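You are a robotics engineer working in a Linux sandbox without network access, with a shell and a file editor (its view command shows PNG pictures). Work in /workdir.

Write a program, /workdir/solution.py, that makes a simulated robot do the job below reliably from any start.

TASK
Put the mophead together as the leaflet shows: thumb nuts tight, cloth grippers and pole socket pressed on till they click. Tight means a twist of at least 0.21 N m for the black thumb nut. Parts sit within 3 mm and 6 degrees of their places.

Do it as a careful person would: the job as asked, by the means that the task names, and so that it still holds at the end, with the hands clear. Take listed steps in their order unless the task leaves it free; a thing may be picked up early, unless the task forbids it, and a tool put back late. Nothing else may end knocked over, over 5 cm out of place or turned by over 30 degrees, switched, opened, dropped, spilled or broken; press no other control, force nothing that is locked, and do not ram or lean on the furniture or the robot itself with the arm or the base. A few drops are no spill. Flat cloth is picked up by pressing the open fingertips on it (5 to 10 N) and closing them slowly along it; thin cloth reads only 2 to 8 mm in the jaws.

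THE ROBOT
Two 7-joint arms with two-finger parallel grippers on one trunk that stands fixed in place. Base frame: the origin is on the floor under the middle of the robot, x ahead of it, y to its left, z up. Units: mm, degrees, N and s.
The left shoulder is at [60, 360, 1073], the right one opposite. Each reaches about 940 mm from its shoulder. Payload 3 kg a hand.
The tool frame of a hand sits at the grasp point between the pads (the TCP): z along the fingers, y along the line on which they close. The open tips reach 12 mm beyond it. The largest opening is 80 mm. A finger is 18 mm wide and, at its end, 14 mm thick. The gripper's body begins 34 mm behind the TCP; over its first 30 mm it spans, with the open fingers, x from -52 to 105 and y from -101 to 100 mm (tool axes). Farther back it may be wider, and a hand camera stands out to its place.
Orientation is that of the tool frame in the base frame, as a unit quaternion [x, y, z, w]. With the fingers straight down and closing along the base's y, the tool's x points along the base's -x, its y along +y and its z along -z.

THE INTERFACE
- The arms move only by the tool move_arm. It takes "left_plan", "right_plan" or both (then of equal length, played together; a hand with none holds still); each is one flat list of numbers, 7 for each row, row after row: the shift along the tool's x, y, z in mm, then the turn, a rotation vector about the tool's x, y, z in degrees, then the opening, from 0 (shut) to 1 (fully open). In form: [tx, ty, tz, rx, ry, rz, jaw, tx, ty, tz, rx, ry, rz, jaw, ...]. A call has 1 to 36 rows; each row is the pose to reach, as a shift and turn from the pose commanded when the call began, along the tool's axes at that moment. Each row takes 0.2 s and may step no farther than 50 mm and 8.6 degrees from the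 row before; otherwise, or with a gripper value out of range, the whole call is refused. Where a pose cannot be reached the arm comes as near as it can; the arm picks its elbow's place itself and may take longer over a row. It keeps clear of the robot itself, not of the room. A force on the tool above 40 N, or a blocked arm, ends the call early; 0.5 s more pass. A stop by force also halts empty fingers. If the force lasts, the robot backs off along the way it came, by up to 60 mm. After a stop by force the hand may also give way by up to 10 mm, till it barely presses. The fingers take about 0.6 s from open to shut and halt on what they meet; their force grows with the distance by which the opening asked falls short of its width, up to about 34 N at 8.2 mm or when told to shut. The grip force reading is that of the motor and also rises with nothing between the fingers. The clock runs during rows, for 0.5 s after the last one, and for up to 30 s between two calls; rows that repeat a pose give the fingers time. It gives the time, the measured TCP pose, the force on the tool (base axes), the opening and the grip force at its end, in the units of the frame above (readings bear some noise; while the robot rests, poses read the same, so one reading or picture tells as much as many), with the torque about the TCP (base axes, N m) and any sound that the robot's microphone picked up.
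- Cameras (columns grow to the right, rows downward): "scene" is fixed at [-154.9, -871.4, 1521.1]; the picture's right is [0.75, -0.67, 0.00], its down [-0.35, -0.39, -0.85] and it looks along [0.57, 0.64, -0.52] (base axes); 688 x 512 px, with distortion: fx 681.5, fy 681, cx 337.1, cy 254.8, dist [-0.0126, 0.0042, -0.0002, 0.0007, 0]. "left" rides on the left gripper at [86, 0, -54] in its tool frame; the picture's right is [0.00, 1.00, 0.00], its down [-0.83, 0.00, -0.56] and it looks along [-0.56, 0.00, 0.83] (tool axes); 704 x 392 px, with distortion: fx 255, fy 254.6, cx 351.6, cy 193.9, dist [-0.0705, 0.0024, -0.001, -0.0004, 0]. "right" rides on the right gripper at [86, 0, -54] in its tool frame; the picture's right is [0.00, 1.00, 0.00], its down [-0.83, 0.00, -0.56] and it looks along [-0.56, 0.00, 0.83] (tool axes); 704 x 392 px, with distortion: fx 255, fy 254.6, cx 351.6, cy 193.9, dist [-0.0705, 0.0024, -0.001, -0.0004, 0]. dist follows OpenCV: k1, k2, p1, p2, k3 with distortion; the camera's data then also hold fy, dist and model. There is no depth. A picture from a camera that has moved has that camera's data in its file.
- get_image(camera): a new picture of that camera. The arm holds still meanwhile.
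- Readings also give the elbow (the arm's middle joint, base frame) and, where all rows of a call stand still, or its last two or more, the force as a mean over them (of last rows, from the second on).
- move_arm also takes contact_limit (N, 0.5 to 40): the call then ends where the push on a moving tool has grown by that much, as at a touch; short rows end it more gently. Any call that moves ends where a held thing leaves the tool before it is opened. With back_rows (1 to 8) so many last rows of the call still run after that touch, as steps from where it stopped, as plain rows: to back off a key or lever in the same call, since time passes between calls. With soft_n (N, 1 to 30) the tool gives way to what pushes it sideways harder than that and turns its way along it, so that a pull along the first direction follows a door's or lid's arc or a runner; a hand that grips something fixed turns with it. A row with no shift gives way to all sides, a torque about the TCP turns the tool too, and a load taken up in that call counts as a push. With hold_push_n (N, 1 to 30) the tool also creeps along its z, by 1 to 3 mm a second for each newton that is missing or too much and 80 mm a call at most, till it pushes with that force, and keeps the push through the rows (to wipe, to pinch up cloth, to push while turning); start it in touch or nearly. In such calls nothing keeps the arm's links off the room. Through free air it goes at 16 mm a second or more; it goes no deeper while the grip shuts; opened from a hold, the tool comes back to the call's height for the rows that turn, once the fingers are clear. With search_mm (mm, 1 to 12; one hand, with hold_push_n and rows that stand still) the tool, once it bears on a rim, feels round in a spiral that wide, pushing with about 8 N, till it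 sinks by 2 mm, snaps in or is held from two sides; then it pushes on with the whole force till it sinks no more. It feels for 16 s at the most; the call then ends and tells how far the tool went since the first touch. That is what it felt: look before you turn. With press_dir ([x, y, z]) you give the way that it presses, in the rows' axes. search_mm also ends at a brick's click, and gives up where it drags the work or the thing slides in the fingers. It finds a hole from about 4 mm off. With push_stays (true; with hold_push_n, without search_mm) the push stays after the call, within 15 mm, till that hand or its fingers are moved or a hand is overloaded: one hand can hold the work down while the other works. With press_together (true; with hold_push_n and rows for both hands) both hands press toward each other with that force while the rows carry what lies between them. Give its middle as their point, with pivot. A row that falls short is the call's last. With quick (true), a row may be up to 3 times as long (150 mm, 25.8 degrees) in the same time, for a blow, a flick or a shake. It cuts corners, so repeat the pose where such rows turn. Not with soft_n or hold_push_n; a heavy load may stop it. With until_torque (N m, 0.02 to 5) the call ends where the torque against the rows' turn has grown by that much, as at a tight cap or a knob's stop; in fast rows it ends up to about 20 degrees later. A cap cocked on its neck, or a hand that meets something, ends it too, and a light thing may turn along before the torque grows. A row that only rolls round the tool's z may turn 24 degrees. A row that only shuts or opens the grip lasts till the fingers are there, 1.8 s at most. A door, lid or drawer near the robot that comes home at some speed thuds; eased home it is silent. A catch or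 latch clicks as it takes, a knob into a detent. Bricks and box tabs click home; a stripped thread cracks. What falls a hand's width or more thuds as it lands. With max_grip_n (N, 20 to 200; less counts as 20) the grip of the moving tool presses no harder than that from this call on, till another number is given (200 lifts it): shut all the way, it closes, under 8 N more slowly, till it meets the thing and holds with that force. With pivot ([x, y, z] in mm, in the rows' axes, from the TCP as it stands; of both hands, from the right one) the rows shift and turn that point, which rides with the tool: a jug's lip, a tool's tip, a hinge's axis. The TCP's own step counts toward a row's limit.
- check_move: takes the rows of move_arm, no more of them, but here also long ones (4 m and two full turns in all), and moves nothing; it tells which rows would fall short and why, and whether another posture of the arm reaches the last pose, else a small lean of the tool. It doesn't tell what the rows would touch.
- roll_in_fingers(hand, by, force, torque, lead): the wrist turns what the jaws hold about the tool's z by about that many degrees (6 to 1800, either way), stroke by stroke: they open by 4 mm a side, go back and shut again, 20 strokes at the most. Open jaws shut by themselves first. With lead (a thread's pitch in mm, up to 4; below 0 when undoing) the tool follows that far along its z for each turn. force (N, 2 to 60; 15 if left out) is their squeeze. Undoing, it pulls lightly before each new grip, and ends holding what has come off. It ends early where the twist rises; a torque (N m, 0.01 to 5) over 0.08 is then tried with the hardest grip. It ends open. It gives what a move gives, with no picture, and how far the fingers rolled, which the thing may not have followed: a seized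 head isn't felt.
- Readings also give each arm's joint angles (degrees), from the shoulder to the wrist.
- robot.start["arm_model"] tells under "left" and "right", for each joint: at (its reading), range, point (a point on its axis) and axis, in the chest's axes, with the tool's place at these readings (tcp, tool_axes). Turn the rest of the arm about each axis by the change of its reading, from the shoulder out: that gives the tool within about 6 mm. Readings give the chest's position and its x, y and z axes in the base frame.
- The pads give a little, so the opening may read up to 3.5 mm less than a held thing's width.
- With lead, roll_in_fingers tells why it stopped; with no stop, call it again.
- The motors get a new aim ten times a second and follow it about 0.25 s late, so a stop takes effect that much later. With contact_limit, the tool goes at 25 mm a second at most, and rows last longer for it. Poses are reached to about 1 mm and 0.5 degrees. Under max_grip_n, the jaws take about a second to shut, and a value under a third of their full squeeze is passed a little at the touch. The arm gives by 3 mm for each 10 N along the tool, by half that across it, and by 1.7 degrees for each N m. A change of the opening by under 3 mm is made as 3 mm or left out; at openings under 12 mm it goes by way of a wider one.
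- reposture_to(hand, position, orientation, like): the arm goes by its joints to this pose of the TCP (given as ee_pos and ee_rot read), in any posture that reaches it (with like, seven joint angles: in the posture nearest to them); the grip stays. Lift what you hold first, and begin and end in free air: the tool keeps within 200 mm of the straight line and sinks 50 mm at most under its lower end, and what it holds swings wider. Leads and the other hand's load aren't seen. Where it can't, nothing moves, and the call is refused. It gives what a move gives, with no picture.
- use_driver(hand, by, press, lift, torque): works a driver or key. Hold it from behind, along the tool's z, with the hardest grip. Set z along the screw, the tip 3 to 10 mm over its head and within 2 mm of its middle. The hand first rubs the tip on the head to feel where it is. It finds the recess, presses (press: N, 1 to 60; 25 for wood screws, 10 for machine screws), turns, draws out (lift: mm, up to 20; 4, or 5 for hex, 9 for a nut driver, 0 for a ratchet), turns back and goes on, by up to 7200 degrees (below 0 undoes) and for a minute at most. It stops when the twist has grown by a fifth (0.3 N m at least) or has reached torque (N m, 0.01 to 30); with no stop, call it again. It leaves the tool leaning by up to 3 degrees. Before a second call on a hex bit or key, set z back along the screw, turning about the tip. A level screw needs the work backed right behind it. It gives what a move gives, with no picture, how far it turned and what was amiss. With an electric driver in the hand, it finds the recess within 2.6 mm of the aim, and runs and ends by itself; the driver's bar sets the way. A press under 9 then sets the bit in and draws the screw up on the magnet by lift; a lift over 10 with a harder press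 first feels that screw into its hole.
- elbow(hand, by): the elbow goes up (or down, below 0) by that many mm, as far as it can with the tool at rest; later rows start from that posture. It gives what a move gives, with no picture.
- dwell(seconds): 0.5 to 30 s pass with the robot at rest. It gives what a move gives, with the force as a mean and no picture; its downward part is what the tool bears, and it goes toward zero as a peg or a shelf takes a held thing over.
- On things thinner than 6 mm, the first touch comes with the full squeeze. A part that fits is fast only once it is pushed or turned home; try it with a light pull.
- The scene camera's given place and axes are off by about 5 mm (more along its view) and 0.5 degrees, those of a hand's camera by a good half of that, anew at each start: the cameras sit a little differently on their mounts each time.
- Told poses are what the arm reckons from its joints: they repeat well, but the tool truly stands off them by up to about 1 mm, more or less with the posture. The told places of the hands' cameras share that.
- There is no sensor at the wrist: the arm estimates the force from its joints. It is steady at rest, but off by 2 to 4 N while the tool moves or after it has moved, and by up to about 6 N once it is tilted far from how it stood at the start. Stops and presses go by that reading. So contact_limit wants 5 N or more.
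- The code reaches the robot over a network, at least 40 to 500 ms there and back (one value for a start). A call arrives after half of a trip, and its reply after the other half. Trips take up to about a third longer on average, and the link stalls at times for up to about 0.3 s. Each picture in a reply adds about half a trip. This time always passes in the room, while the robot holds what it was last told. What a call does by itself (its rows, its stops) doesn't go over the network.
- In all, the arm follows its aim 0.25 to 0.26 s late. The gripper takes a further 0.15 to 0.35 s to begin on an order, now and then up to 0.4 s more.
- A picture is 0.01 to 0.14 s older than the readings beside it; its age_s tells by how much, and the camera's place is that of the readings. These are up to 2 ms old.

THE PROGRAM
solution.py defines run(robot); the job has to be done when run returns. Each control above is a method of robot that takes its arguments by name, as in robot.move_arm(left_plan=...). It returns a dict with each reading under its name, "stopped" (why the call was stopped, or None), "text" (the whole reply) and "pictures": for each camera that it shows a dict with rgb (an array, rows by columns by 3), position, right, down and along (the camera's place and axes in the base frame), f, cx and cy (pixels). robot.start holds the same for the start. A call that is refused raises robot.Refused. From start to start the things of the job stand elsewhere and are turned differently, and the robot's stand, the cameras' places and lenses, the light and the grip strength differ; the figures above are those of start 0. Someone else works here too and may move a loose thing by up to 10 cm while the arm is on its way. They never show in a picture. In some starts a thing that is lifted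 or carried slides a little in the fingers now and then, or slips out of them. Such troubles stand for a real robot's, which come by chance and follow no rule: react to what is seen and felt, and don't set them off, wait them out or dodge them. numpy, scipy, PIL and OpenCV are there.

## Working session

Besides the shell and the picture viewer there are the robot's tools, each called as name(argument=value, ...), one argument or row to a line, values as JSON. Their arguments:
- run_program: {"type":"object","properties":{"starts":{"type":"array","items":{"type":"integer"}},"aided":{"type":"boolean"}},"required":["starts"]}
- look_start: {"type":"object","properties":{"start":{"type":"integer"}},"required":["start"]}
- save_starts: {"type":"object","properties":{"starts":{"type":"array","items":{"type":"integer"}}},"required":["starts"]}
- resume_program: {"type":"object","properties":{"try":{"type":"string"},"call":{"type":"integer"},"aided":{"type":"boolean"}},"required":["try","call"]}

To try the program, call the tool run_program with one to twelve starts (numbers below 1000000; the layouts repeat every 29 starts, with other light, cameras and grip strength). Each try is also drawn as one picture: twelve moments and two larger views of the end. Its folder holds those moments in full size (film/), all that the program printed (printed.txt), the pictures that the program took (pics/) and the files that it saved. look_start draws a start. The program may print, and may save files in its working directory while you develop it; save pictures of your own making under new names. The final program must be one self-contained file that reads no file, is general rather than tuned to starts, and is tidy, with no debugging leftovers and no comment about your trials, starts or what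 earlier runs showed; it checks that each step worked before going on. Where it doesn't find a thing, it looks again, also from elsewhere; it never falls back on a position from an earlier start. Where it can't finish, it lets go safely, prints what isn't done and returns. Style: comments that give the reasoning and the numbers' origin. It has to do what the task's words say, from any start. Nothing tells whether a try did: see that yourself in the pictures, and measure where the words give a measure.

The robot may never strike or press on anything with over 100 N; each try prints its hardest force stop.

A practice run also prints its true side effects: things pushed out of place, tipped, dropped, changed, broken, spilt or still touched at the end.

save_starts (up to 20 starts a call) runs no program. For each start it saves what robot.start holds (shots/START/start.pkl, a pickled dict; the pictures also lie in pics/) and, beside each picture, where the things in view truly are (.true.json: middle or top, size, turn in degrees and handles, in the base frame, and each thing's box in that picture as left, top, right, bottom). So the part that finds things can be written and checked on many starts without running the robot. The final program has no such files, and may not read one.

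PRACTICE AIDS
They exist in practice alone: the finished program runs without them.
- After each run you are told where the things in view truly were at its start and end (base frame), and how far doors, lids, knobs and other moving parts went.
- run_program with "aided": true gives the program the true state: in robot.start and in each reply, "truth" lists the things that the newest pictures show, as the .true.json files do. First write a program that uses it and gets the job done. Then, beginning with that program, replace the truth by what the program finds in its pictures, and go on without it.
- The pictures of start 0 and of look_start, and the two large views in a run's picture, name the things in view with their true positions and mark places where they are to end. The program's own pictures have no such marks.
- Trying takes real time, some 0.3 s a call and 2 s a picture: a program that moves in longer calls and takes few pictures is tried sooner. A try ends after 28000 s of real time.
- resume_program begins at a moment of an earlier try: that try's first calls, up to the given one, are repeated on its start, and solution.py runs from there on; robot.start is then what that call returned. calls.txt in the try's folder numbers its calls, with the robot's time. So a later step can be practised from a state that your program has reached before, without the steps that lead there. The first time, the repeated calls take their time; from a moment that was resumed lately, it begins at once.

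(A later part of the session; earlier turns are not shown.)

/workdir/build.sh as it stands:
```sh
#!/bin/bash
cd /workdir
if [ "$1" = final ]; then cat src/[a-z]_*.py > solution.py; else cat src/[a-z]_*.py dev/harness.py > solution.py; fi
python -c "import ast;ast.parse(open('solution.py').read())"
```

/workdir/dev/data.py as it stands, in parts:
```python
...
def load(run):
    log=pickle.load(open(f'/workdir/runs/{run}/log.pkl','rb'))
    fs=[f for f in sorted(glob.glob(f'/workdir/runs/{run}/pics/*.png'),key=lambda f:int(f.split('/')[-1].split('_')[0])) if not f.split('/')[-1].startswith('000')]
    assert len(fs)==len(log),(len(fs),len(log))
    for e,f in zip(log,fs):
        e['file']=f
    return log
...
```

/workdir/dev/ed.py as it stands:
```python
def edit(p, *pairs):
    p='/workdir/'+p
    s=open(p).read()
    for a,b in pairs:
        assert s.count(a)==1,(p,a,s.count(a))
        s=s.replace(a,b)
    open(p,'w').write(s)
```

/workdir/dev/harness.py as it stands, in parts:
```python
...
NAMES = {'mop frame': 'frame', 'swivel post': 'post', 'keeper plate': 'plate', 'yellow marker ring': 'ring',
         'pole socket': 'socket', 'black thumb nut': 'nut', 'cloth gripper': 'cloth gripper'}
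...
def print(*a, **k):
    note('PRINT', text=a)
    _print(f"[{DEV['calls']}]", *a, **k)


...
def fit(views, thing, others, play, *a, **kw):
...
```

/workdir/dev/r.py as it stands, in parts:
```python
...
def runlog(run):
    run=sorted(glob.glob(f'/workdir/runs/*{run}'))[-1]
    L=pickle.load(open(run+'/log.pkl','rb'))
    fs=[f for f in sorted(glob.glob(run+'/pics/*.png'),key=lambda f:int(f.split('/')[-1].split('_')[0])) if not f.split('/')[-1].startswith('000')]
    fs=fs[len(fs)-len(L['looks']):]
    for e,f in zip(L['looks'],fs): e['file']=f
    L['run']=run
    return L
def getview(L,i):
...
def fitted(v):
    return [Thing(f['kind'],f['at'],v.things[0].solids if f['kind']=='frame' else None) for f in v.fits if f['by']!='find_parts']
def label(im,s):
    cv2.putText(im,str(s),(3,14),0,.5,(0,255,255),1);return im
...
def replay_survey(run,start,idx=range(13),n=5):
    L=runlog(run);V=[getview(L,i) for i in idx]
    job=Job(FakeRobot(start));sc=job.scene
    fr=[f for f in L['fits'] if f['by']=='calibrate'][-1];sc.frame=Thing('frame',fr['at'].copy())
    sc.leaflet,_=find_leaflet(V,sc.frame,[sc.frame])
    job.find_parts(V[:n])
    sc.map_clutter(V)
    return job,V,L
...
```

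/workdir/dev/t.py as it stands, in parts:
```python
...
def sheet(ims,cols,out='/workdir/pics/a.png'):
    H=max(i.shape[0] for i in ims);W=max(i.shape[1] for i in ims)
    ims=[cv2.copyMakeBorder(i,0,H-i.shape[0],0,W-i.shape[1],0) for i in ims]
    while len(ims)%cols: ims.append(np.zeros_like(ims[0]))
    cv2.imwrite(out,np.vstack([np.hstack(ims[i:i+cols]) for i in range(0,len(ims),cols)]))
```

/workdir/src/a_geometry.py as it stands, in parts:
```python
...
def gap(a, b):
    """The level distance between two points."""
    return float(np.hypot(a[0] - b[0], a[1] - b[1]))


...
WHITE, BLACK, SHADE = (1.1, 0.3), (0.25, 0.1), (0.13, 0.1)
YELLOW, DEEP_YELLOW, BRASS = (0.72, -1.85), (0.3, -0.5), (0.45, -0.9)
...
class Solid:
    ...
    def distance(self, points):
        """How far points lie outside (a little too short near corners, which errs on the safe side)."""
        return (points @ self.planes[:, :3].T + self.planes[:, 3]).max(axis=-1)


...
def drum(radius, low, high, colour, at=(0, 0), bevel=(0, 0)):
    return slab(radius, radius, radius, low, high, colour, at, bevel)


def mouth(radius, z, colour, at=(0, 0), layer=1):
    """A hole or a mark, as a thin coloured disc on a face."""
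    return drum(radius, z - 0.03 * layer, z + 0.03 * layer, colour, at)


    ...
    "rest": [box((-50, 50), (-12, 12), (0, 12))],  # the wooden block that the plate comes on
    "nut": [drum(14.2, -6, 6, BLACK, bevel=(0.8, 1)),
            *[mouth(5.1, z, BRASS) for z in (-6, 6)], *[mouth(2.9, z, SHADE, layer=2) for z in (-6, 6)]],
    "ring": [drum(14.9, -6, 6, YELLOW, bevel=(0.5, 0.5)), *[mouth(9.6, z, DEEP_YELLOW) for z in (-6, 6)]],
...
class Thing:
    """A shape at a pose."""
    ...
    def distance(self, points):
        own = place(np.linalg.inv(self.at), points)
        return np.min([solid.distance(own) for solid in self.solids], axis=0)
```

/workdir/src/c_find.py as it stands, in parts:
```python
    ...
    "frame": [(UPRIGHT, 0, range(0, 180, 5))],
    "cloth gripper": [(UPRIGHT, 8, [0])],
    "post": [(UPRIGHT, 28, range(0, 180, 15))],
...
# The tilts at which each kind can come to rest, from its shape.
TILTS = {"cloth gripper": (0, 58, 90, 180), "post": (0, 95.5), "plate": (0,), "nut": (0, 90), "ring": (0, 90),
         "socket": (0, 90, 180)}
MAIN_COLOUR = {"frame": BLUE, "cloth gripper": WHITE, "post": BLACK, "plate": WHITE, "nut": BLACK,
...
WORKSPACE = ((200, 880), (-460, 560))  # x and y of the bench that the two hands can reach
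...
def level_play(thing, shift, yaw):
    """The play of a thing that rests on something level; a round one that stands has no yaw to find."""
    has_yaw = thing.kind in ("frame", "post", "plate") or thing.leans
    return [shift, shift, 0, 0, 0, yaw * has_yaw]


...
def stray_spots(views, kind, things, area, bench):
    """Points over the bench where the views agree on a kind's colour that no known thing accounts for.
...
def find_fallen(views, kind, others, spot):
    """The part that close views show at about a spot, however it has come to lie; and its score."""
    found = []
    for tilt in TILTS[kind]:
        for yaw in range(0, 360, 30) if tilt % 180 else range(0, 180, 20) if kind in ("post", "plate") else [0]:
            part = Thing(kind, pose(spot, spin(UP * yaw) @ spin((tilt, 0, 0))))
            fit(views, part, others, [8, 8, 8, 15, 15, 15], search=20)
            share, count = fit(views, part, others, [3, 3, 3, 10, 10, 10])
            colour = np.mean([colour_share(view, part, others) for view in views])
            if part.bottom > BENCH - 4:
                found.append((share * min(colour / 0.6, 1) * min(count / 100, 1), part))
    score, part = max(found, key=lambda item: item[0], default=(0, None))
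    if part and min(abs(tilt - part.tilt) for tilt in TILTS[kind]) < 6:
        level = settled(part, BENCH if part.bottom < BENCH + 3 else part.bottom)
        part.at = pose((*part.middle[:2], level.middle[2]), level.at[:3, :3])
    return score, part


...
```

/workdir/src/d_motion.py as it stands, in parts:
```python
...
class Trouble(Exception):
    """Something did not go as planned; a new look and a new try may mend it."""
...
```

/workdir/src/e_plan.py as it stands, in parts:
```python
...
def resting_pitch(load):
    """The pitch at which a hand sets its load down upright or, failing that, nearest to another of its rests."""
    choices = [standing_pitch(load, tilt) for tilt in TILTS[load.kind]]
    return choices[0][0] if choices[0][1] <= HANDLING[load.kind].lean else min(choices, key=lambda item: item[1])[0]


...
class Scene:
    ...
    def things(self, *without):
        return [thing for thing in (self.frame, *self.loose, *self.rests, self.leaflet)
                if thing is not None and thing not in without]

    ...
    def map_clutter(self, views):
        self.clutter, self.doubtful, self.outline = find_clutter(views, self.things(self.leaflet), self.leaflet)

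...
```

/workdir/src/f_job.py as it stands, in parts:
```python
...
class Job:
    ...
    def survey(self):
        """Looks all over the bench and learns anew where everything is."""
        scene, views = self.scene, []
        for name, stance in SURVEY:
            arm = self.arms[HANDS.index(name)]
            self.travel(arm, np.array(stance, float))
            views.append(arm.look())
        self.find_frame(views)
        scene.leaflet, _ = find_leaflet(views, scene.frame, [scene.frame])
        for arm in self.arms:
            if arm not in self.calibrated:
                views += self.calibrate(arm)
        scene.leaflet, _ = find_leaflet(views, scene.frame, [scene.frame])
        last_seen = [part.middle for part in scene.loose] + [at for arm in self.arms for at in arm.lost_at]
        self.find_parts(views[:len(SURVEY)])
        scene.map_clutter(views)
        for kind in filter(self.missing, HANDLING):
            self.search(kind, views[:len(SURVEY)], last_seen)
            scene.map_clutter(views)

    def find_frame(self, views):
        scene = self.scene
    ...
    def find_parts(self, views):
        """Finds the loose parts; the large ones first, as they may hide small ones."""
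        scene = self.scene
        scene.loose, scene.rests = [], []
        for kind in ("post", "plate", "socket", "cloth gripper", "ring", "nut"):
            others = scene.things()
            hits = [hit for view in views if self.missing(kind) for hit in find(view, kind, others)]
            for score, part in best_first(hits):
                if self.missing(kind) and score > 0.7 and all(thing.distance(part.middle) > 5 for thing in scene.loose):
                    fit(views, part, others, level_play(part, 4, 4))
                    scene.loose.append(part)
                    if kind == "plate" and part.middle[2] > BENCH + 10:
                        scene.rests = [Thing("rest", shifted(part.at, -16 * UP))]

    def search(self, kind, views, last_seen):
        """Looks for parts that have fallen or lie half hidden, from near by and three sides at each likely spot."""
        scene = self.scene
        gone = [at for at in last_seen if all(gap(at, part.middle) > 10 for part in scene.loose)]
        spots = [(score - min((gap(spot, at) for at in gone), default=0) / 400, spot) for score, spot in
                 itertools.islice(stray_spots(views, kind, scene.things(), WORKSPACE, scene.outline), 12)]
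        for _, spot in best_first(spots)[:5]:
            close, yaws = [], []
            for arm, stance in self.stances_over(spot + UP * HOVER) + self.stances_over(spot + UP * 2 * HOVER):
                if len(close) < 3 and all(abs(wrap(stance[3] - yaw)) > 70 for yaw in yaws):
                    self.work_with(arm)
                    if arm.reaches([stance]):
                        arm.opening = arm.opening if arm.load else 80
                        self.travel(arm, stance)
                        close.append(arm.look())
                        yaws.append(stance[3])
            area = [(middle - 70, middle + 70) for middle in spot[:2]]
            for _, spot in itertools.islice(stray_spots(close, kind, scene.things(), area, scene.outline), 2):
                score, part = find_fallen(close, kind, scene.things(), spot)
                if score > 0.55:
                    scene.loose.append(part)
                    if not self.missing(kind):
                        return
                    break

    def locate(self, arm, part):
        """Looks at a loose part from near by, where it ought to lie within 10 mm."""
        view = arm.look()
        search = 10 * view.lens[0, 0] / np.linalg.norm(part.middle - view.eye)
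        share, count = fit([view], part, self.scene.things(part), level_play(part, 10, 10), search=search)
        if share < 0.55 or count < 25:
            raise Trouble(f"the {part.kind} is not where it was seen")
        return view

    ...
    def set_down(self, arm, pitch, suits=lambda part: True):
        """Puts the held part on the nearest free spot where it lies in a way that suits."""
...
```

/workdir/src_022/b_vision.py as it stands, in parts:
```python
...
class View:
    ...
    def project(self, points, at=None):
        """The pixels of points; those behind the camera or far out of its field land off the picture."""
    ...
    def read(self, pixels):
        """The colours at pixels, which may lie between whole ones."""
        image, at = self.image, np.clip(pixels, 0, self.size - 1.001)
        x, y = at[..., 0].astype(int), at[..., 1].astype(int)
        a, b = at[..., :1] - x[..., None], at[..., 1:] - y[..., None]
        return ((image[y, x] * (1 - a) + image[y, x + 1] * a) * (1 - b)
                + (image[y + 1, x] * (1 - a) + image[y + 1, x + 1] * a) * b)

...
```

```bash
cd /workdir; for r in 024_start6 024_start7; do echo == $r; grep "DROP\|FALLEN\|PRINT\|PLAN\|torque" runs/$r/notes.txt | sed 's/ t=[0-9]*//; s/kind=//; s/cloth gripper/cg/; s/text=(.Looking again: //' | cut -c1-175 | awk '!/no hand can get at the plate/ || c++<2' | awk -F'[][]' -v r=$r '(r=="024_start6" && $2<505) || (r=="024_start7" && $2<1200)'; done
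```

```text
== 024_start6
[31] PLAN cg tilt=0.00 hand=right grasp=[548.7 -95.4 760.   15.    0. ] width=29 next=[ 668.8 -188.2  768.    44.9    0. ] clearance=20.84
[38] PRINT the cg slipped out of the right hand.',)
[54] PLAN cg tilt=0.00 hand=right grasp=[ 478.7 -142.6  760.   120.     0. ] width=29 next=[ 669.1 -188.2  768.    60.     0. ] clearance=18.97
[77] PLAN cg tilt=0.00 hand=right grasp=[ 522. -171.  760.   60.    0.] width=29 next=[ 616.5 -188.4  768.    44.9    0. ] clearance=24.58
[85] DROP cg at=[ 546.8 -175.6  828.1   59.8   20. ]
[86] PRINT the cg slipped out of the right hand.',)
[102] PLAN cg tilt=0.00 hand=right grasp=[ 430.9 -230.6  760.    60.     0. ] width=29 next=[ 617.9 -188.1  768.    45.2    0. ] clearance=18.23
[138] PLAN cg tilt=0.00 hand=left grasp=[ 518.1   26.7  760.  -120.     0. ] width=29 next=[ 669.4   15.9  768.  -150.4    0. ] clearance=15.00
[149] DROP cg at=[ 554.    23.8  828.8 -120.   -25. ]
[150] PRINT the cg slipped out of the left hand.',)
[175] FALLEN cg looks=[48, 49, 50] spot=[584.7  72.1 754.1] score=0.75 at=[586.1  69.8 747.7] tilt=180.00 true=None
[177] PLAN cg tilt=0.00 hand=left grasp=[513.8 -60.3 760.  -30.    0. ] width=29 next=[ 668.6   17.1  768.  -135.     0. ] clearance=5.04
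[209] PLAN cg tilt=180.00 hand=right grasp=[586.1  69.8 754.8  87.9   0. ] width=29 next=None clearance=9.10
[224] PLAN cg tilt=180.00 hand=right grasp=[556.  142.8 757.9 135.4 -45. ] width=29 next=30 clearance=12.84
[240] PLAN cg tilt=90.00 hand=right grasp=[490.4 213.1 760.  126.8 -45. ] width=29 next=30 clearance=15.04
[242] PRINT the cg is not where it was seen.',)
[258] PLAN cg tilt=0.00 hand=left grasp=[510.6 191.5 760.  -60.    0. ] width=29 next=[617.   15.9 768.  -45.3   0. ] clearance=30.00
[268] DROP cg at=[544.4 134.7 831.9 -59.8  20. ]
[269] PRINT the cg slipped out of the left hand.',)
[285] PLAN cg tilt=0.00 hand=left grasp=[598.2  51.9 760.  -60.    0. ] width=29 next=[616.9  16.1 768.  -45.3   0. ] clearance=5.24
[287] PRINT the cg is not where it was seen.',)
[312] FALLEN cg looks=[80, 81, 82] spot=[596.8  42.6 764.1] score=0.88 at=[597.8  41.2 761.9] tilt=0.00 true=([598.0, 41.0, 763.0], 0)
[314] PLAN cg tilt=0.00 hand=left grasp=[597.8  41.2 773.9 -66.3   0. ] width=29 next=[ 617.9   18.6  768.  -134.9   -0. ] clearance=6.85
[345] PLAN post tilt=0.00 hand=left grasp=[622.3 174.4 788.  -81.4   0. ] width=18 next=[ 641.4  -85.8  803.  -119.7    0. ] clearance=22.00
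[354] DROP post at=[630.1  70.2 858.9 -80.9 -25. ]
[355] PRINT the post slipped out of the left hand.',)
[383] FALLEN post looks=[96, 97, 98] spot=[624.4  57.  761.9] score=0.88 at=[621.8  51.1 764.3] tilt=61.62 true=([622.0, 51.0, 764.0], 62)
[384] PLAN post tilt=61.62 hand=left grasp=[617.3  41.4 776.9  65.1 -30. ] width=18 next=None clearance=3.54
[400] PLAN post tilt=95.50 hand=right grasp=[544.2 179.2 758.  144.  -40. ] width=18 next=45 clearance=19.08
[416] PLAN post tilt=0.00 hand=left grasp=[529.1 200.5 788.  -69.4   0. ] width=18 next=[641.5 -86.4 803.  -75.    0. ] clearance=26.09
[440] PLAN plate tilt=0.00 hand=left grasp=[460.3 -19.6 766.8 -90.    0. ] width=42 next=[641.1 -60.6 783.8 -89.8   0. ] clearance=14.50
[451] DROP plate at=[578.8 -63.1 844.5 -90.  -25. ]
[452] PRINT the plate slipped out of the left hand.',)
[477] FALLEN plate looks=[112, 113, 114] spot=[593.9 -72.2 762.8] score=0.96 at=[595.7 -73.9 758.5] tilt=0.00 true=([596.0, -74.0, 759.0], 0)
[477] PRINT no hand can get at the plate.',)
[502] FALLEN plate looks=[121, 122, 123] spot=[593.9 -74.1 761.9] score=0.89 at=[595.4 -74.2 758.8] tilt=0.00 true=([596.0, -74.0, 759.0], 0)
[502] PRINT no hand can get at the plate.',)
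== 024_start7
[31] PLAN cg tilt=0.00 hand=right grasp=[737.9 -46.8 760.    0.    0. ] width=29 next=[ 659.2 -105.5  768.    46.8    0. ] clearance=20.00
[41] DROP cg at=[721.2 -58.3 826.9  -0.3   0. ]
[42] PRINT the cg slipped out of the right hand.',)
[58] PLAN cg tilt=0.00 hand=right grasp=[714.7 -64.3 760.    0.    0. ] width=29 next=[ 658.9 -105.3  768.    46.8    0. ] clearance=20.00
[86] PLAN cg tilt=0.00 hand=right grasp=[734.6  30.  760.    0.    0. ] width=29 next=[ 607.3 -107.2  768.    46.8    0. ] clearance=20.00
[93] DROP cg at=[660.7 -49.4 837.5   0.    0. ]
[94] PRINT the cg slipped out of the right hand.',)
[110] PLAN cg tilt=0.00 hand=right grasp=[721.3 -36.8 760.  -15.    0. ] width=29 next=[ 607.4 -107.5  768.    46.7    0. ] clearance=16.74
[141] PLAN cg tilt=0.00 hand=left grasp=[504.6 308.3 760.  -45.    0. ] width=29 next=[ 652.9   99.4  768.  -118.3    0. ] clearance=30.00
[151] DROP cg at=[601.6 172.5 838.4 -44.7 -25. ]
[152] PRINT the cg slipped out of the left hand.',)
[177] FALLEN cg looks=[49, 50, 51] spot=[577.6 188.9 752.6] score=0.71 at=[579.9 188.3 747.7] tilt=180.00 true=([579.0, 188.0, 748.0], 180)
[178] PLAN cg tilt=0.00 hand=left grasp=[734.7 162.9 760.   15.    0. ] width=29 next=[652.5  99.2 768.  -43.3   0. ] clearance=27.56
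[208] PLAN cg tilt=180.00 hand=left grasp=[582.4 190.3 758.   38.3 -40. ] width=29 next=30 clearance=15.46
[222] PLAN cg tilt=90.00 hand=left grasp=[596.2 217.8 760.  -58.4 -45. ] width=29 next=30 clearance=8.28
[224] PRINT the cg is not where it was seen.',)
[240] PLAN cg tilt=0.00 hand=left grasp=[578.4 241.8 760.  -60.    0. ] width=29 next=[600.2  97.5 768.  -43.2   0. ] clearance=30.00
[249] DROP cg at=[587.7 179.5 832.6 -60.  -25. ]
[250] PRINT the cg slipped out of the left hand.',)
[266] PLAN cg tilt=0.00 hand=left grasp=[561.9 210.4 760.  -75.    0. ] width=29 next=[600.2  97.5 768.  -43.2   0. ] clearance=30.00
[294] PRINT the cg does not go into its place.',)
[311] PRINT the cg slipped out of the left hand.',)
[340] FALLEN cg looks=[90, 91, 92] spot=[650.3 196.1 753.3] score=0.78 at=[652.4 196.1 747.7] tilt=180.00 true=([652.0, 196.0, 748.0], 180)
[343] PLAN cg tilt=180.00 hand=right grasp=[649.  197.2 757.9 161.5 -45. ] width=29 next=30 clearance=6.43
[360] PLAN cg tilt=90.00 hand=left grasp=[513.5 240.1 760.   38.2 -45. ] width=29 next=30 clearance=15.04
[362] PRINT the cg is not where it was seen.',)
[378] PLAN cg tilt=0.00 hand=left grasp=[490.2 220.5 760.  -60.    0. ] width=29 next=[604.3 102.4 768.  -43.1   0. ] clearance=29.95
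[408] PLAN post tilt=0.00 hand=left grasp=[494.5 118.5 788.  -66.6   0. ] width=18 next=[634.8  -0.3 803.  -58.1   0. ] clearance=23.64
[417] DROP post at=[595.6  32.9 869.  -66.9   0. ]
[418] PRINT the post slipped out of the left hand.',)
[443] FALLEN post looks=[114, 115, 116] spot=[518.8  37.6 756.8] score=0.85 at=[512.8  39.9 751.2] tilt=95.50 true=([513.0, 40.0, 752.0], 96)
[445] PLAN post tilt=95.50 hand=left grasp=[ 512.8   39.9  754.8 -102.6    0. ] width=56.00 next=None clearance=11.09
[459] PLAN post tilt=95.50 hand=right grasp=[526.   96.7 758.  104.7 -40. ] width=18 next=45 clearance=8.29
[474] PLAN post tilt=0.00 hand=left grasp=[532.1 110.5 788.  -74.8   0. ] width=18 next=[ 633.9   -0.6  803.  -103.2   -0. ] clearance=21.00
[502] PLAN plate tilt=0.00 hand=right grasp=[480.9 -40.6 766.8  60.5   0. ] width=42 next=[635.4  -0.9 783.8  91.6   0. ] clearance=14.50
[513] DROP plate at=[537.6 -27.1 834.9  60.4  20. ]
[514] PRINT the plate slipped out of the right hand.',)
[530] PLAN plate tilt=0.00 hand=right grasp=[536.  -10.2 766.8  52.9   0. ] width=42 next=[634.6  -0.6 783.8  91.6   0. ] clearance=2.47
[540] PRINT the plate has slid in the jaws.',)
[562] PLAN plate tilt=0.00 hand=right grasp=[501.3  80.1 754.8  29.8   0. ] width=42 next=[634.8  -0.5 783.8  91.6  -0. ] clearance=14.04
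[583] PLAN nut tilt=0.00 hand=right grasp=[ 468.1 -173.   754.7   75.     0. ] width=28 next=[636.1 -47.7 791.7  46.7   0. ] clearance=30.00
[594] DROP nut at=[613.8 -64.2 839.4  75.  -25. ]
[595] PRINT the nut slipped out of the right hand.',)
[619] FALLEN nut looks=[151, 152, 153] spot=[ 827.2 -153.5  783.3] score=0.17 at=[ 836.3 -156.5  787.9] tilt=115.69 true=([611.0, -80.0, 769.0], 90)
[619] FALLEN nut looks=[151, 152, 153] spot=[ 827.8 -180.2  779.6] score=0.12 at=[ 830.9 -179.4  792.3] tilt=98.29 true=([611.0, -80.0, 769.0], 90)
[628] FALLEN nut looks=[154, 155, 156] spot=[ 828.9 -159.1  783.8] score=0.17 at=[ 832.  -155.8  773. ] tilt=99.70 true=([611.0, -80.0, 769.0], 90)
[628] FALLEN nut looks=[154, 155, 156] spot=[ 834.  -199.8  756.8] score=0.00 at=[ 834.  -199.8  756.8] tilt=0.00 true=([611.0, -80.0, 769.0], 90)
[637] FALLEN nut looks=[157, 158, 159] spot=[ 737.4 -206.6  752.4] score=0.03 at=[ 734.3 -205.2  751.8] tilt=0.00 true=([611.0, -80.0, 769.0], 90)
[637] FALLEN nut looks=[157, 158, 159] spot=[ 734.5 -236.5  787.4] score=0.03 at=[ 726.7 -239.9  784.1] tilt=107.65 true=([611.0, -80.0, 769.0], 90)
[649] FALLEN nut looks=[160, 161] spot=[ 849.3 -182.6  774.7] score=0.00 at=[ 849.3 -182.6  774.7] tilt=0.00 true=([611.0, -80.0, 769.0], 90)
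[649] FALLEN nut looks=[160, 161] spot=[ 845.5 -214.7  783.8] score=0.17 at=[ 840.4 -216.8  779.6] tilt=90.00 true=([611.0, -80.0, 769.0], 90)
[660] FALLEN nut looks=[162, 163] spot=[757.1 421.9 775.2] score=0.20 at=[753.9 420.5 754.1] tilt=90.00 true=([439.0, 118.0, 746.0], 0)
[660] FALLEN nut looks=[162, 163] spot=[756.1 472.1 759.4] score=0.29 at=[745.2 469.5 775.4] tilt=82.61 true=([439.0, 118.0, 746.0], 0)
[663] PLAN nut tilt=0.00 hand=right grasp=[439.3 118.1 754.7  60.    0. ] width=28 next=[635.9 -48.5 791.7  91.7   0. ] clearance=30.00
[802] torque swept=1.45 of=120.00 nut=84.00
[808] torque swept=0.42 of=120.00 nut=84.00
[816] PRINT no loose nut is to be seen.',)
[841] FALLEN nut looks=[179, 180, 181] spot=[596.7 -67.7 769.3] score=0.84 at=[596.3 -68.7 768.7] tilt=90.00 true=([596.0, -69.0, 769.0], 90)
[841] PRINT no hand can get at the nut.',)
[866] FALLEN nut looks=[188, 189, 190] spot=[597.3 -68.8 770.1] score=0.74 at=[596.5 -69.2 769.3] tilt=90.00 true=([596.0, -69.0, 769.0], 90)
[866] PRINT no hand can get at the nut.',)
[891] FALLEN nut looks=[197, 198, 199] spot=[596.9 -68.  769.2] score=0.82 at=[596.3 -68.9 768.9] tilt=90.00 true=([596.0, -69.0, 769.0], 90)
[891] PRINT no hand can get at the nut.',)
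[916] FALLEN nut looks=[206, 207, 208] spot=[597.3 -68.6 769.9] score=0.79 at=[596.4 -69.1 769.2] tilt=90.00 true=([596.0, -69.0, 769.0], 90)
[918] PLAN nut tilt=90.00 hand=left grasp=[ 596.3  -69.2  774.8 -124.3  -40. ] width=28 next=None clearance=2.06
[932] PLAN nut tilt=90.00 hand=right grasp=[535.5 -97.2 759.5  30.5 -30. ] width=28 next=30 clearance=7.09
[947] PLAN nut tilt=0.00 hand=right grasp=[ 530.2 -103.6  754.8   75.9    0. ] width=28 next=[633.9  46.9 791.7  46.6   0. ] clearance=16.23
[956] DROP nut at=[544.  -83.3 819.9  75.7   0. ]
[957] PRINT the nut slipped out of the right hand.',)
[973] PLAN nut tilt=0.00 hand=left grasp=[545.6 -79.  754.7   0.    0. ] width=28 next=[ 633.7   48.8  791.7 -133.5    0. ] clearance=20.11
[1116] torque swept=120.00 of=120.00 nut=15.00
[1124] torque swept=120.00 of=120.00 nut=-105.00
[1132] torque swept=120.00 of=120.00 nut=135.00
[1139] torque swept=120.00 of=120.00 nut=15.00
[1146] torque swept=120.00 of=120.00 nut=-104.00
[1153] torque swept=120.00 of=120.00 nut=136.00
[1161] torque swept=120.00 of=120.00 nut=16.00
[1169] torque swept=103.71 of=120.00 nut=-87.00
[1177] torque swept=120.00 of=120.00 nut=153.00
[1185] torque swept=120.00 of=120.00 nut=32.00
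[1190] PRINT the nut does not get tight.',)
```

```bash
cd /workdir && f=runs/024_start7/notes.txt; awk -F'[[ ]' '($2>=973 && $2<=1110)' $f | grep -v follow_frame | cut -c1-185; echo; awk -F'[[ ]' '($2>=266 && $2<=311)' $f | grep -v "find_parts" | cut -c1-185; python - <<'E'
import pickle
L=pickle.load(open('/workdir/runs/024_start7/log.pkl','rb'))
for e in L['looks']:
    if 925<e['call']<1120: print(e['call'],[(t['centre'],t['tilt']) for t in e['truth'] if t['name']=='black thumb nut'])
E
grep -h "find_parts" runs/024_*/notes.txt | awk '{for(i=1;i<=NF;i++) if($i ~ /^share=/){split($i,a,"="); if(a[2]<0.72) print}}' | cut -c1-150 | awk '!s[$4$7$8$9]++' | head -20
```

```text
[973 t=1968] PLAN kind=nut tilt=0.00 hand=left grasp=[545.6 -79.  754.7   0.    0. ] width=28 next=[ 633.7   48.8  791.7 -133.5    0. ] clearance=20.11
[975 t=1970] locate kind=nut look=218 share=0.56 n=117 at=[546.1 -78.8 746. ] moved=[0.4 0.2 0. ] err=None
[985 t=1986] follow_load kind=nut look=219 share=0.53 n=131 at=[635.   50.7 822.5] moved=[0.8 1.3 0. ] err=[1.  0.7 0.5]
[989 t=1990] follow_load kind=nut look=220 share=0.51 n=127 at=[634.1  47.7 798. ] moved=[-0.1 -0.1  0. ] err=[1.1 0.7 0. ]
[990 t=1992] touch by=['mount', 'put', 'lower'] hand=left z=794.11 force=[-0.4, -0.4, 2.0] stopped=True w=26.90 went=[]
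[991 t=1994] touch by=['mount', 'put', 'bear_down'] hand=left z=794.01 force=[-2.0, 1.0, 8.4] stopped=False w=26.90 went=[]
[992 t=2000] stopped why=stopped in row 3 (left hand): it sank and bears again, or is held from two sides; the commanded pose is now the measured one by=['assemble', 'mount', 'put', 'be
[992 t=2000] touch by=['mount', 'put', 'bear_down'] hand=left z=782.70 force=[1.2, -0.7, 4.1] stopped=True w=26.90 went=['uch: [1.4, 3.4, -11.2]']
[996 t=2003] inspect kind=nut look=221 share=0.60 n=130 at=[635.7  50.2 783.1] moved=[-0.3  0.2 -5.9] err=[0.7 0.2 0.1]
[1002 t=2016] touch by=['hold_frame', 'touch_down', 'lower'] hand=right z=769.50 force=[-1.5, -0.2, 1.6] stopped=True w=0.00 went=[]
[1003 t=2018] touch by=['tighten', 'hold_frame', 'bear_down'] hand=right z=769.30 force=[-6.6, -0.7, 14.8] stopped=False w=0.00 went=[]

[266 t=536] PLAN kind=cloth gripper tilt=0.00 hand=left grasp=[561.9 210.4 760.  -75.    0. ] width=29 next=[600.2  97.5 768.  -43.2   0. ] clearance=30.00
[268 t=540] locate kind=cloth gripper look=73 share=0.63 n=72 at=[564. 221. 748.] moved=[ 2.1 10.6  0. ] err=[-0.  4.  0.]
[276 t=552] follow_frame kind=frame look=74 share=0.84 n=433 at=[630.1  -4.5 740. ] moved=[0.7 0.2 0. ] err=[1.1 0.5 0. ]
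[276 t=552] follow_load kind=cloth gripper look=74 share=0.63 n=55 at=[599.   99.2 793.7] moved=[-1.4  1.1  0. ] err=[-3.   4.2  0.7]
[280 t=555] follow_frame kind=frame look=75 share=0.82 n=350 at=[629.4  -4.7 740. ] moved=[-0.7 -0.2  0. ] err=[0.4 0.3 0. ]
[280 t=555] follow_load kind=cloth gripper look=75 share=0.46 n=64 at=[601.3  97.7 766.9] moved=[0.2 0.4 0. ] err=[-2.7  4.7  0.9]
[281 t=557] touch by=['mount', 'put', 'lower'] hand=left z=763.11 force=[0.6, -1.4, 1.9] stopped=True w=28.20 went=[]
[282 t=559] touch by=['mount', 'put', 'bear_down'] hand=left z=763.11 force=[0.6, -0.5, 7.9] stopped=False w=28.20 went=[]
[283 t=576] touch by=['mount', 'put', 'bear_down'] hand=left z=761.80 force=[-1.0, 4.4, 10.8] stopped=False w=28.20 went=['ouch: [3.9, 1.5, -1.4]']
[286 t=578] follow_frame kind=frame look=76 share=0.87 n=449 at=[631.2  -1.2 740. ] moved=[1.8 3.5 0. ] err=[ 1.2 -0.2  0. ]
[286 t=578] follow_load kind=cloth gripper look=76 share=0.57 n=61 at=[607.7  97.1 788.2] moved=[ 1.5 -0.9  0. ] err=[-1.3  3.1 -0.8]
[289 t=580] follow_frame kind=frame look=77 share=0.83 n=371 at=[630.1  -1.5 740. ] moved=[-1.1 -0.2  0. ] err=[ 0.1 -0.5  0. ]
[289 t=580] follow_load kind=cloth gripper look=77 share=0.43 n=64 at=[601.7 100.4 767.2] moved=[-0.   0.2  0. ] err=[-1.3  3.4 -0.8]
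[290 t=582] touch by=['mount', 'put', 'lower'] hand=left z=761.81 force=[0.8, -0.7, 1.9] stopped=True w=28.20 went=[]
[291 t=585] touch by=['mount', 'put', 'bear_down'] hand=left z=761.70 force=[-1.0, 0.3, 6.3] stopped=False w=28.20 went=[]
[292 t=602] touch by=['mount', 'put', 'bear_down'] hand=left z=760.21 force=[3.9, 1.4, 6.6] stopped=False w=28.60 went=['uch: [0.5, -4.2, -1.8]']
[294 t=604] PRINT text=('Looking again: the cloth gripper does not go into its place.',)
[311 t=653] stopped why=stopped in row 15 (left hand): the held thing left the tool; the commanded pose is now the measured one by=['mount', 'set_down', 'travel', 'go']
[311 t=653] PRINT text=('Looking again: the cloth gripper slipped out of the left hand.',)
934 [([636.0, -47.0, 783.0], 0), ([532.0, -100.0, 754.0], 90)]
949 [([636.0, -47.0, 783.0], 0), ([530.0, -103.0, 746.0], 180)]
961 []
963 []
965 []
967 []
969 []
971 []
975 []
985 [([636.0, -47.0, 783.0], 0), ([634.0, 50.0, 822.0], 180)]
989 [([636.0, -47.0, 783.0], 0), ([633.0, 47.0, 798.0], 180)]
996 [([637.0, -46.0, 783.0], 0), ([635.0, 50.0, 783.0], 180)]
999 [([637.0, -46.0, 783.0], 0), ([635.0, 50.0, 783.0], 180)]
1005 [([637.0, -46.0, 783.0], 0), ([635.0, 50.0, 783.0], 180)]
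1116 [([638.0, -46.0, 783.0], 0), ([636.0, 50.0, 783.0], 180)]
[283 t=549] find_parts kind=cloth gripper look=72 share=0.22 n=140 at=[598.2  51.9 748. ] moved=[0.1 0.1 0. ] err=[  0.2  10.9 -15. ]
[264 t=518] find_parts kind=cloth gripper look=72 share=0.31 n=147 at=[561.9 210.4 748. ] moved=[0.3 1.7 0. ] err=[-2.1 -6.6  0. ]
[554 t=1147] find_parts kind=socket look=138 share=0.49 n=188 at=[ 738.7 -188.7  754. ] moved=[ 0.3 -0.7  0. ] err=[ 0.7 -1.7  0. ]
[554 t=1147] find_parts kind=ring look=138 share=0.48 n=222 at=[ 598.6 -209.   746. ] moved=[-0.4 -0.6  0. ] err=[ 0.6 -1.   0. ]
```

```bash
cd /workdir && cat > dev/v5.py <<'E'
exec(open('/workdir/dev/r.py').read())
ims=[]
for a in sys.argv[1:]:
    run,i,kind=a.split(':');L=runlog(run);v=getview(L,int(i))
    T=[t for t in fitted(v) if t.kind.startswith(kind)] or [Thing(f['kind'],f['at']) for f in L.get('fallen',[]) if int(i) in f['looks']]
    c=np.clip(v.project(T[0].middle).astype(int),45,v.size-45);im=cv2.imread(v.e['file'])[c[1]-45:c[1]+45,c[0]-45:c[0]+45]
    im=cv2.resize(np.clip(im*1.4,0,255).astype(np.uint8),None,fx=4,fy=4,interpolation=cv2.INTER_CUBIC)[::-1,::-1].copy()
    tr=[(t['tilt']) for t in v.e['truth'] if gap(t['centre'],T[0].middle)<15 and NAMES.get(t['name'])==T[0].kind]
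    ims.append(label(im,f'{i} {tr}'))
sheet(ims,4)
E
python dev/v5.py 024_start7:218:nut 024_start7:220:nut 024_start7:221:nut 024_start7:206:nut 024_start7:207:nut 024_start7:208:nut 024_start7:73:cloth 024_start7:90:cloth; python - <<'E'
import pickle,glob,collections,numpy as np
R=collections.defaultdict(list)
for f in sorted(glob.glob('/workdir/runs/02[1-4]*/log.pkl')):
    L=pickle.load(open(f,'rb'))
    for x in L['fits']:
        if x['by'] in('locate','find_parts','inspect','follow_frame') and not ('021' in f and x['by']=='find_parts'): R[x['by'],x['kind']].append(round(x['share'],2))
for k,v in sorted(R.items()): print(k,len(v),np.sort(v)[:9],np.median(v))
E
```

```text
('find_parts', 'cloth gripper') 70 [0.22 0.31 0.78 0.8  0.84 0.85 0.85 0.85 0.86] 0.92
('find_parts', 'nut') 106 [0.54 0.72 0.86 0.9  0.91 0.91 0.91 0.92 0.92] 1.0
('find_parts', 'plate') 41 [0.72 0.8  0.84 0.85 0.86 0.87 0.88 0.88 0.88] 0.95
('find_parts', 'post') 38 [0.87 0.93 0.94 0.95 0.95 0.95 0.95 0.95 0.95] 0.96
('find_parts', 'ring') 62 [0.48 0.79 0.8  0.83 0.83 0.84 0.86 0.86 0.86] 0.9
('find_parts', 'socket') 62 [0.49 0.7  0.71 0.72 0.74 0.75 0.76 0.76 0.78] 0.85
('follow_frame', 'frame') 311 [0.   0.69 0.69 0.71 0.72 0.72 0.73 0.73 0.74] 0.88
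('inspect', 'cloth gripper') 65 [0.69 0.76 0.82 0.82 0.83 0.85 0.86 0.87 0.87] 0.95
('inspect', 'nut') 19 [0.6 0.6 0.6 0.6 0.6 1.  1.  1.  1. ] 1.0
('inspect', 'plate') 4 [0.92 0.92 0.93 0.93] 0.925
('inspect', 'post') 5 [0.57 0.79 0.86 0.87 0.88] 0.86
('inspect', 'ring') 4 [0.91 0.97 0.99 1.  ] 0.98
('inspect', 'socket') 10 [0.87 0.89 0.89 0.89 0.9  0.9  0.9  0.91 0.91] 0.9
('locate', 'cloth gripper') 54 [0.13 0.14 0.17 0.39 0.63 0.75 0.88 0.9  0.92] 0.97
('locate', 'nut') 12 [0.56 0.56 0.63 0.97 1.   1.   1.   1.   1.  ] 1.0
('locate', 'plate') 8 [0.84 0.95 0.96 0.96 0.97 0.98 0.98 0.99] 0.965
('locate', 'post') 12 [0.78 0.94 0.95 0.96 0.97 0.97 0.97 0.97 0.98] 0.97
('locate', 'ring') 3 [0.97 0.98 1.  ] 0.98
('locate', 'socket') 16 [0.83 0.84 0.87 0.89 0.9  0.95 0.96 0.96 0.97] 0.965
```

View /workdir/pics/a.png

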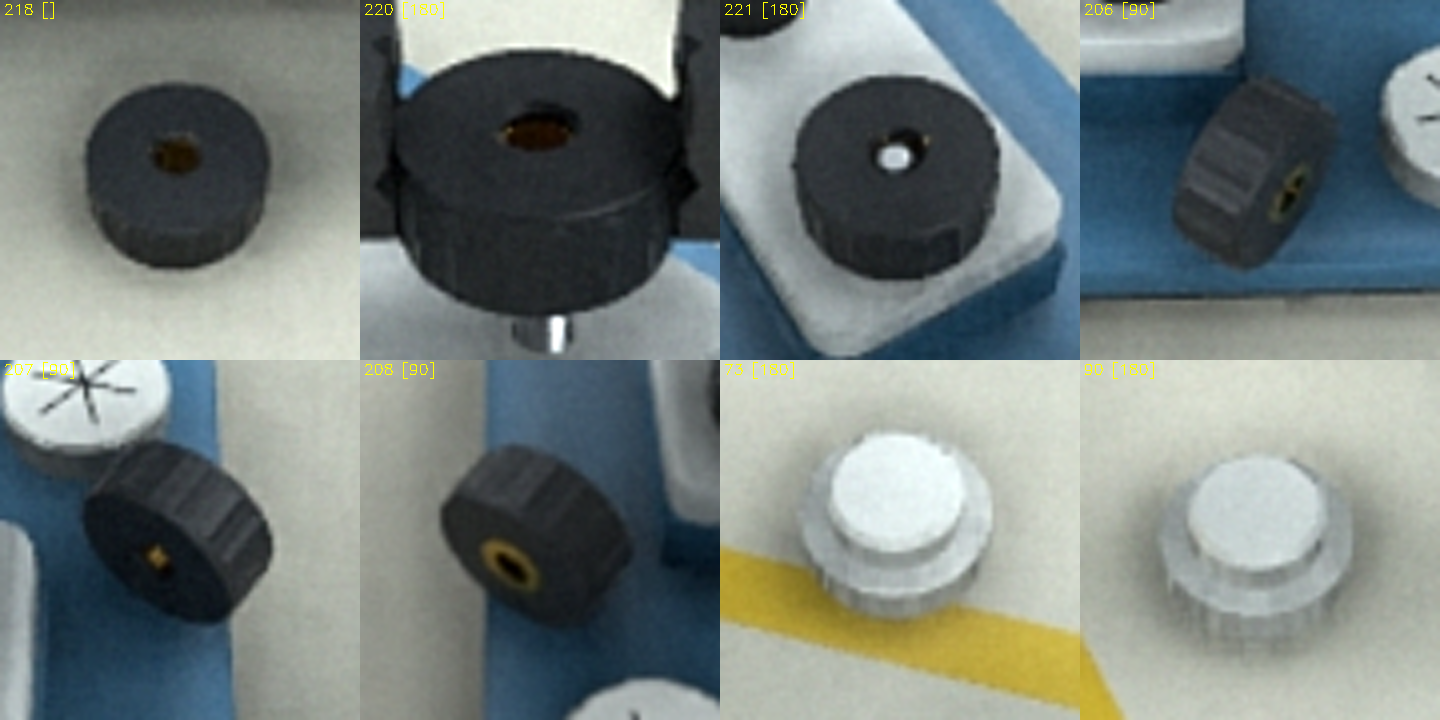

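```bash
cd /workdir && python - <<'E'
exec(open('/workdir/dev/ed.py').read())
edit('src/a_geometry.py',
('''    "nut": [drum(14.2, -6, 6, BLACK, bevel=(0.8, 1)),
            *[mouth(5.1, z, BRASS) for z in (-6, 6)], *[mouth(2.9, z, SHADE, layer=2) for z in (-6, 6)]],''',
'''    "nut": [drum(14.2, -6, 6, BLACK, bevel=(0.8, 1)), mouth(5.1, 6, BRASS), mouth(2.9, 6, SHADE, layer=2)],'''))
edit('src/c_find.py',
('''"plate": (0,), "nut": (0, 90), "ring": (0, 90),
         "socket": (0, 90, 180)}''','''"plate": (0,), "nut": (0, 90, 180),
         "ring": (0, 90), "socket": (0, 90, 180)}'''),
('''                found.append((share * min(colour / 0.6, 1) * min(count / 100, 1), part))
    score, part = max(found, key=lambda item: item[0], default=(0, None))
''','''                score = share * min(colour / 0.6, 1) * min(count / 100, 1)
                found.append(((score - 0.5) * count, score, part))  # each edge counts for or against the pose
    _, score, part = max(found, key=lambda item: item[0], default=(0, 0, None))
'''))
E
cat > dev/v6.py <<'E'
exec(open('/workdir/dev/r.py').read())
for run in sys.argv[1:]:
    L=runlog(run);seen=set()
    for f in L['fallen']:
        if f['score']<0.3 or (f['kind'],tuple((f['spot']/20).round())) in seen: continue
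        seen.add((f['kind'],tuple((f['spot']/20).round())))
        V=[getview(L,i) for i in f['looks']];t=time.time()
        s,p=find_fallen(V,f['kind'],V[0].things,f['spot'])
        print(f['kind'],f['looks'],'%.2f'%s,p.middle,round(p.tilt),p.axis,f['truth'] and (f['truth']['centre'],f['truth']['tilt']),round(time.time()-t))
L=runlog('024_start7')
for i in (218,):
    v=getview(L,i);s,p=find_fallen([v],'nut',v.things[:1],np.array([546,-79,746.]));print('flipped nut',s,p.middle,p.tilt)
job,V,L=replay_survey('024_start7',7,idx=range(145,151),n=6)
sc=job.scene;T=getview(L,151).things
for s,p in itertools.islice(stray_spots(V,'nut',T,WORKSPACE,sc.outline),30): print(round(s,2),p.round(),sc.leaflet.distance(p).round(),end=' | ')
E
python dev/v6.py 024_start6 024_start7
```

```text
cloth gripper [48, 49, 50] 0.75 [586.11  69.84 747.7 ] 180 [ 0. -0. -1.] None 4
cloth gripper [80, 81, 82] 0.88 [597.76  41.16 761.85] 0 [-0.  0.  1.] ([598.0, 41.0, 763.0], 0) 4
post [96, 97, 98] 0.88 [621.85  51.11 764.33] 62 [-0.37 -0.8   0.48] ([622.0, 51.0, 764.0], 62) 4
plate [112, 113, 114] 0.96 [595.66 -73.91 758.53] 0 [-0.  0.  1.] ([596.0, -74.0, 759.0], 0) 2
cloth gripper [49, 50, 51] 0.71 [579.87 188.31 747.7 ] 180 [ 0. -0. -1.] ([579.0, 188.0, 748.0], 180) 4
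cloth gripper [90, 91, 92] 0.78 [652.4  196.08 747.7 ] 180 [ 0. -0. -1.] ([652.0, 196.0, 748.0], 180) 4
post [114, 115, 116] 0.85 [512.84  39.95 751.16] 96 [-0.97  0.22 -0.1 ] ([513.0, 40.0, 752.0], 96) 4
nut [179, 180, 181] 0.91 [596.18 -68.86 768.79] 90 [-0.57 -0.82  0.  ] ([596.0, -69.0, 769.0], 90) 2
nut [188, 189, 190] 0.82 [596.44 -69.3  769.3 ] 90 [-0.57 -0.82  0.  ] ([596.0, -69.0, 769.0], 90) 2
flipped nut 0.7 [545.87 -78.81 746.06] 179.99999994269592
0.76 [751. 443. 761.] 118.0 | 0.76 [746. 425. 784.] 100.0 | 0.73 [777. 421. 758.] 94.0 | 0.7 [ 776. -218.  784.] 46.0 | 0.7 [750. 414. 755.] 89.0 | 0.69 [ 769. -189.  791.] 55.0 | 0.68 [724. 446. 761.] 122.0 | 0.67 [ 795. -233.  768.] 22.0 | 0.66 [780. 416. 786.] 89.0 | 0.63 [848. 536. 776.] 206.0 | 0.63 [828. 520. 791.] 191.0 | 0.63 [ 738. -236.  776.] 73.0 | 0.63 [873. 542. 761.] 210.0 | 0.62 [611. -80. 775.] 169.0 | 0.61 [862. 514. 789.] 183.0 | 0.6 [809. 428. 755.] 100.0 | 0.6 [772. 478. 749.] 152.0 | 0.59 [741. 460. 787.] 136.0 | 0.56 [872. 391. 792.] 59.0 | 0.55 [ 483. -215.  784.] 283.0 | 0.54 [865. 457. 784.] 126.0 | 0.53 [771. 383. 779.] 57.0 | 0.53 [ 805. -229.  793.] 29.0 | 0.52 [871. 546. 792.] 214.0 | 0.51 [717. 429. 791.] 106.0 | 0.51 [ 795. -195.  780.] 27.0 | 0.5 [822. 549. 790.] 220.0 | 0.49 [739. 392. 790.] 67.0 | 0.48 [ 704. -231.  782.] 104.0 | 0.48 [ 470. -189.  791.] 297.0 | 
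```

```bash
cd /workdir && grep -h "Looking again\|jaws closed\|not where" runs/01[89]*/printed.txt runs/02[0-3]*/printed.txt | sed 's/^\[[0-9]*\] //; s/to [0-9.]* mm/to X/' | sort | uniq -c | sort -rn | head -20; python - <<'E'
import pickle,glob,numpy as np
for f in sorted(glob.glob('/workdir/runs/0[12][0-9]*/log.pkl')):
    try: L=pickle.load(open(f,'rb'))
    except Exception as e: continue
    if not isinstance(L,dict) or 'calls' not in L or '024' in f: continue
    for c in L['calls']:
        h=c['hand'];r=c['r']
        if 'grip' in c['by'] and 'take' in c['by'] and r.get(h+'_width',9)<3: print(f.split('/')[-2],c['n'],r['time'],np.round(r[h+'_ee_pos']));break
E
```

```text
     16 Looking again: no hand can get at the cloth gripper.
     13 Looking again: the cloth gripper does not click.
      6 Looking again: the fingers found nothing to press on.
      5 cloth gripper: the jaws closed to X on the cloth gripper
      5 Looking again: the cloth gripper has slid in the jaws.
      3 Looking again: the jaws closed to X where the cloth gripper was.
      1 socket: the frame is not where it was seen
      1 nut: the jaws closed to X on the nut
      1 Looking again: the frame is not where it was seen.
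020_start1 106 191.4 [485. 340. 760.]
020_start2 446 824.6 [ 330. -111.  754.]
020_start5 101 203.9 [396. 191. 761.]
020_start6 39 88.3 [548. -96. 759.]
022_start4 171 260.5 [431. 356. 760.]
023_start11 36 75.7 [ 411. -292.  761.]
023_start2 100 165.6 [648. 244. 760.]
```

```bash
cd /workdir && python - <<'E'
exec(open('/workdir/dev/ed.py').read())
edit('src/f_job.py',
('''        scene.map_clutter(views)
        for kind in filter(''','''        scene.map_clutter(views)
        for arm in self.arms:
            if arm.load:  # it hides a part of the bench, and after a trouble it is better taken anew
                self.set_down(arm, resting_pitch(arm.load))
                return self.survey()
        for kind in filter('''),
('''        for arm in self.arms:
            if arm.load:  # after a trouble, it is better taken anew
                self.set_down(arm, resting_pitch(arm.load))
''',''),
('''                    fit(views, part, others, level_play(part, 4, 4))
                    scene.loose.append(part)
''','''                    if fit(views, part, others, level_play(part, 4, 4))[0] < 0.6:
                        continue  # the views do not agree: it lies some other way than it was thought to
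                    scene.loose.append(part)
'''),
('''default=0) / 400, spot) for score, spot in
                 itertools.islice(stray_spots(views, kind, scene.things(), WORKSPACE, scene.outline), 12)]''',
'''default=0) / 250, spot) for score, spot in
                 itertools.islice(stray_spots(views, kind, scene.things(), WORKSPACE, scene.outline), 60)]'''),
('''                        arm.opening = arm.opening if arm.load else 80
''','''                        arm.opening = 80
'''),
('''        if share < 0.55 or count < 25:
            raise Trouble(f"the {part.kind} is not where''','''        if share < 0.68 or count < 25:
            raise Trouble(f"the {part.kind} is not where'''))
E
./build.sh; python -c "import solution"
```

```text
(no output)
```

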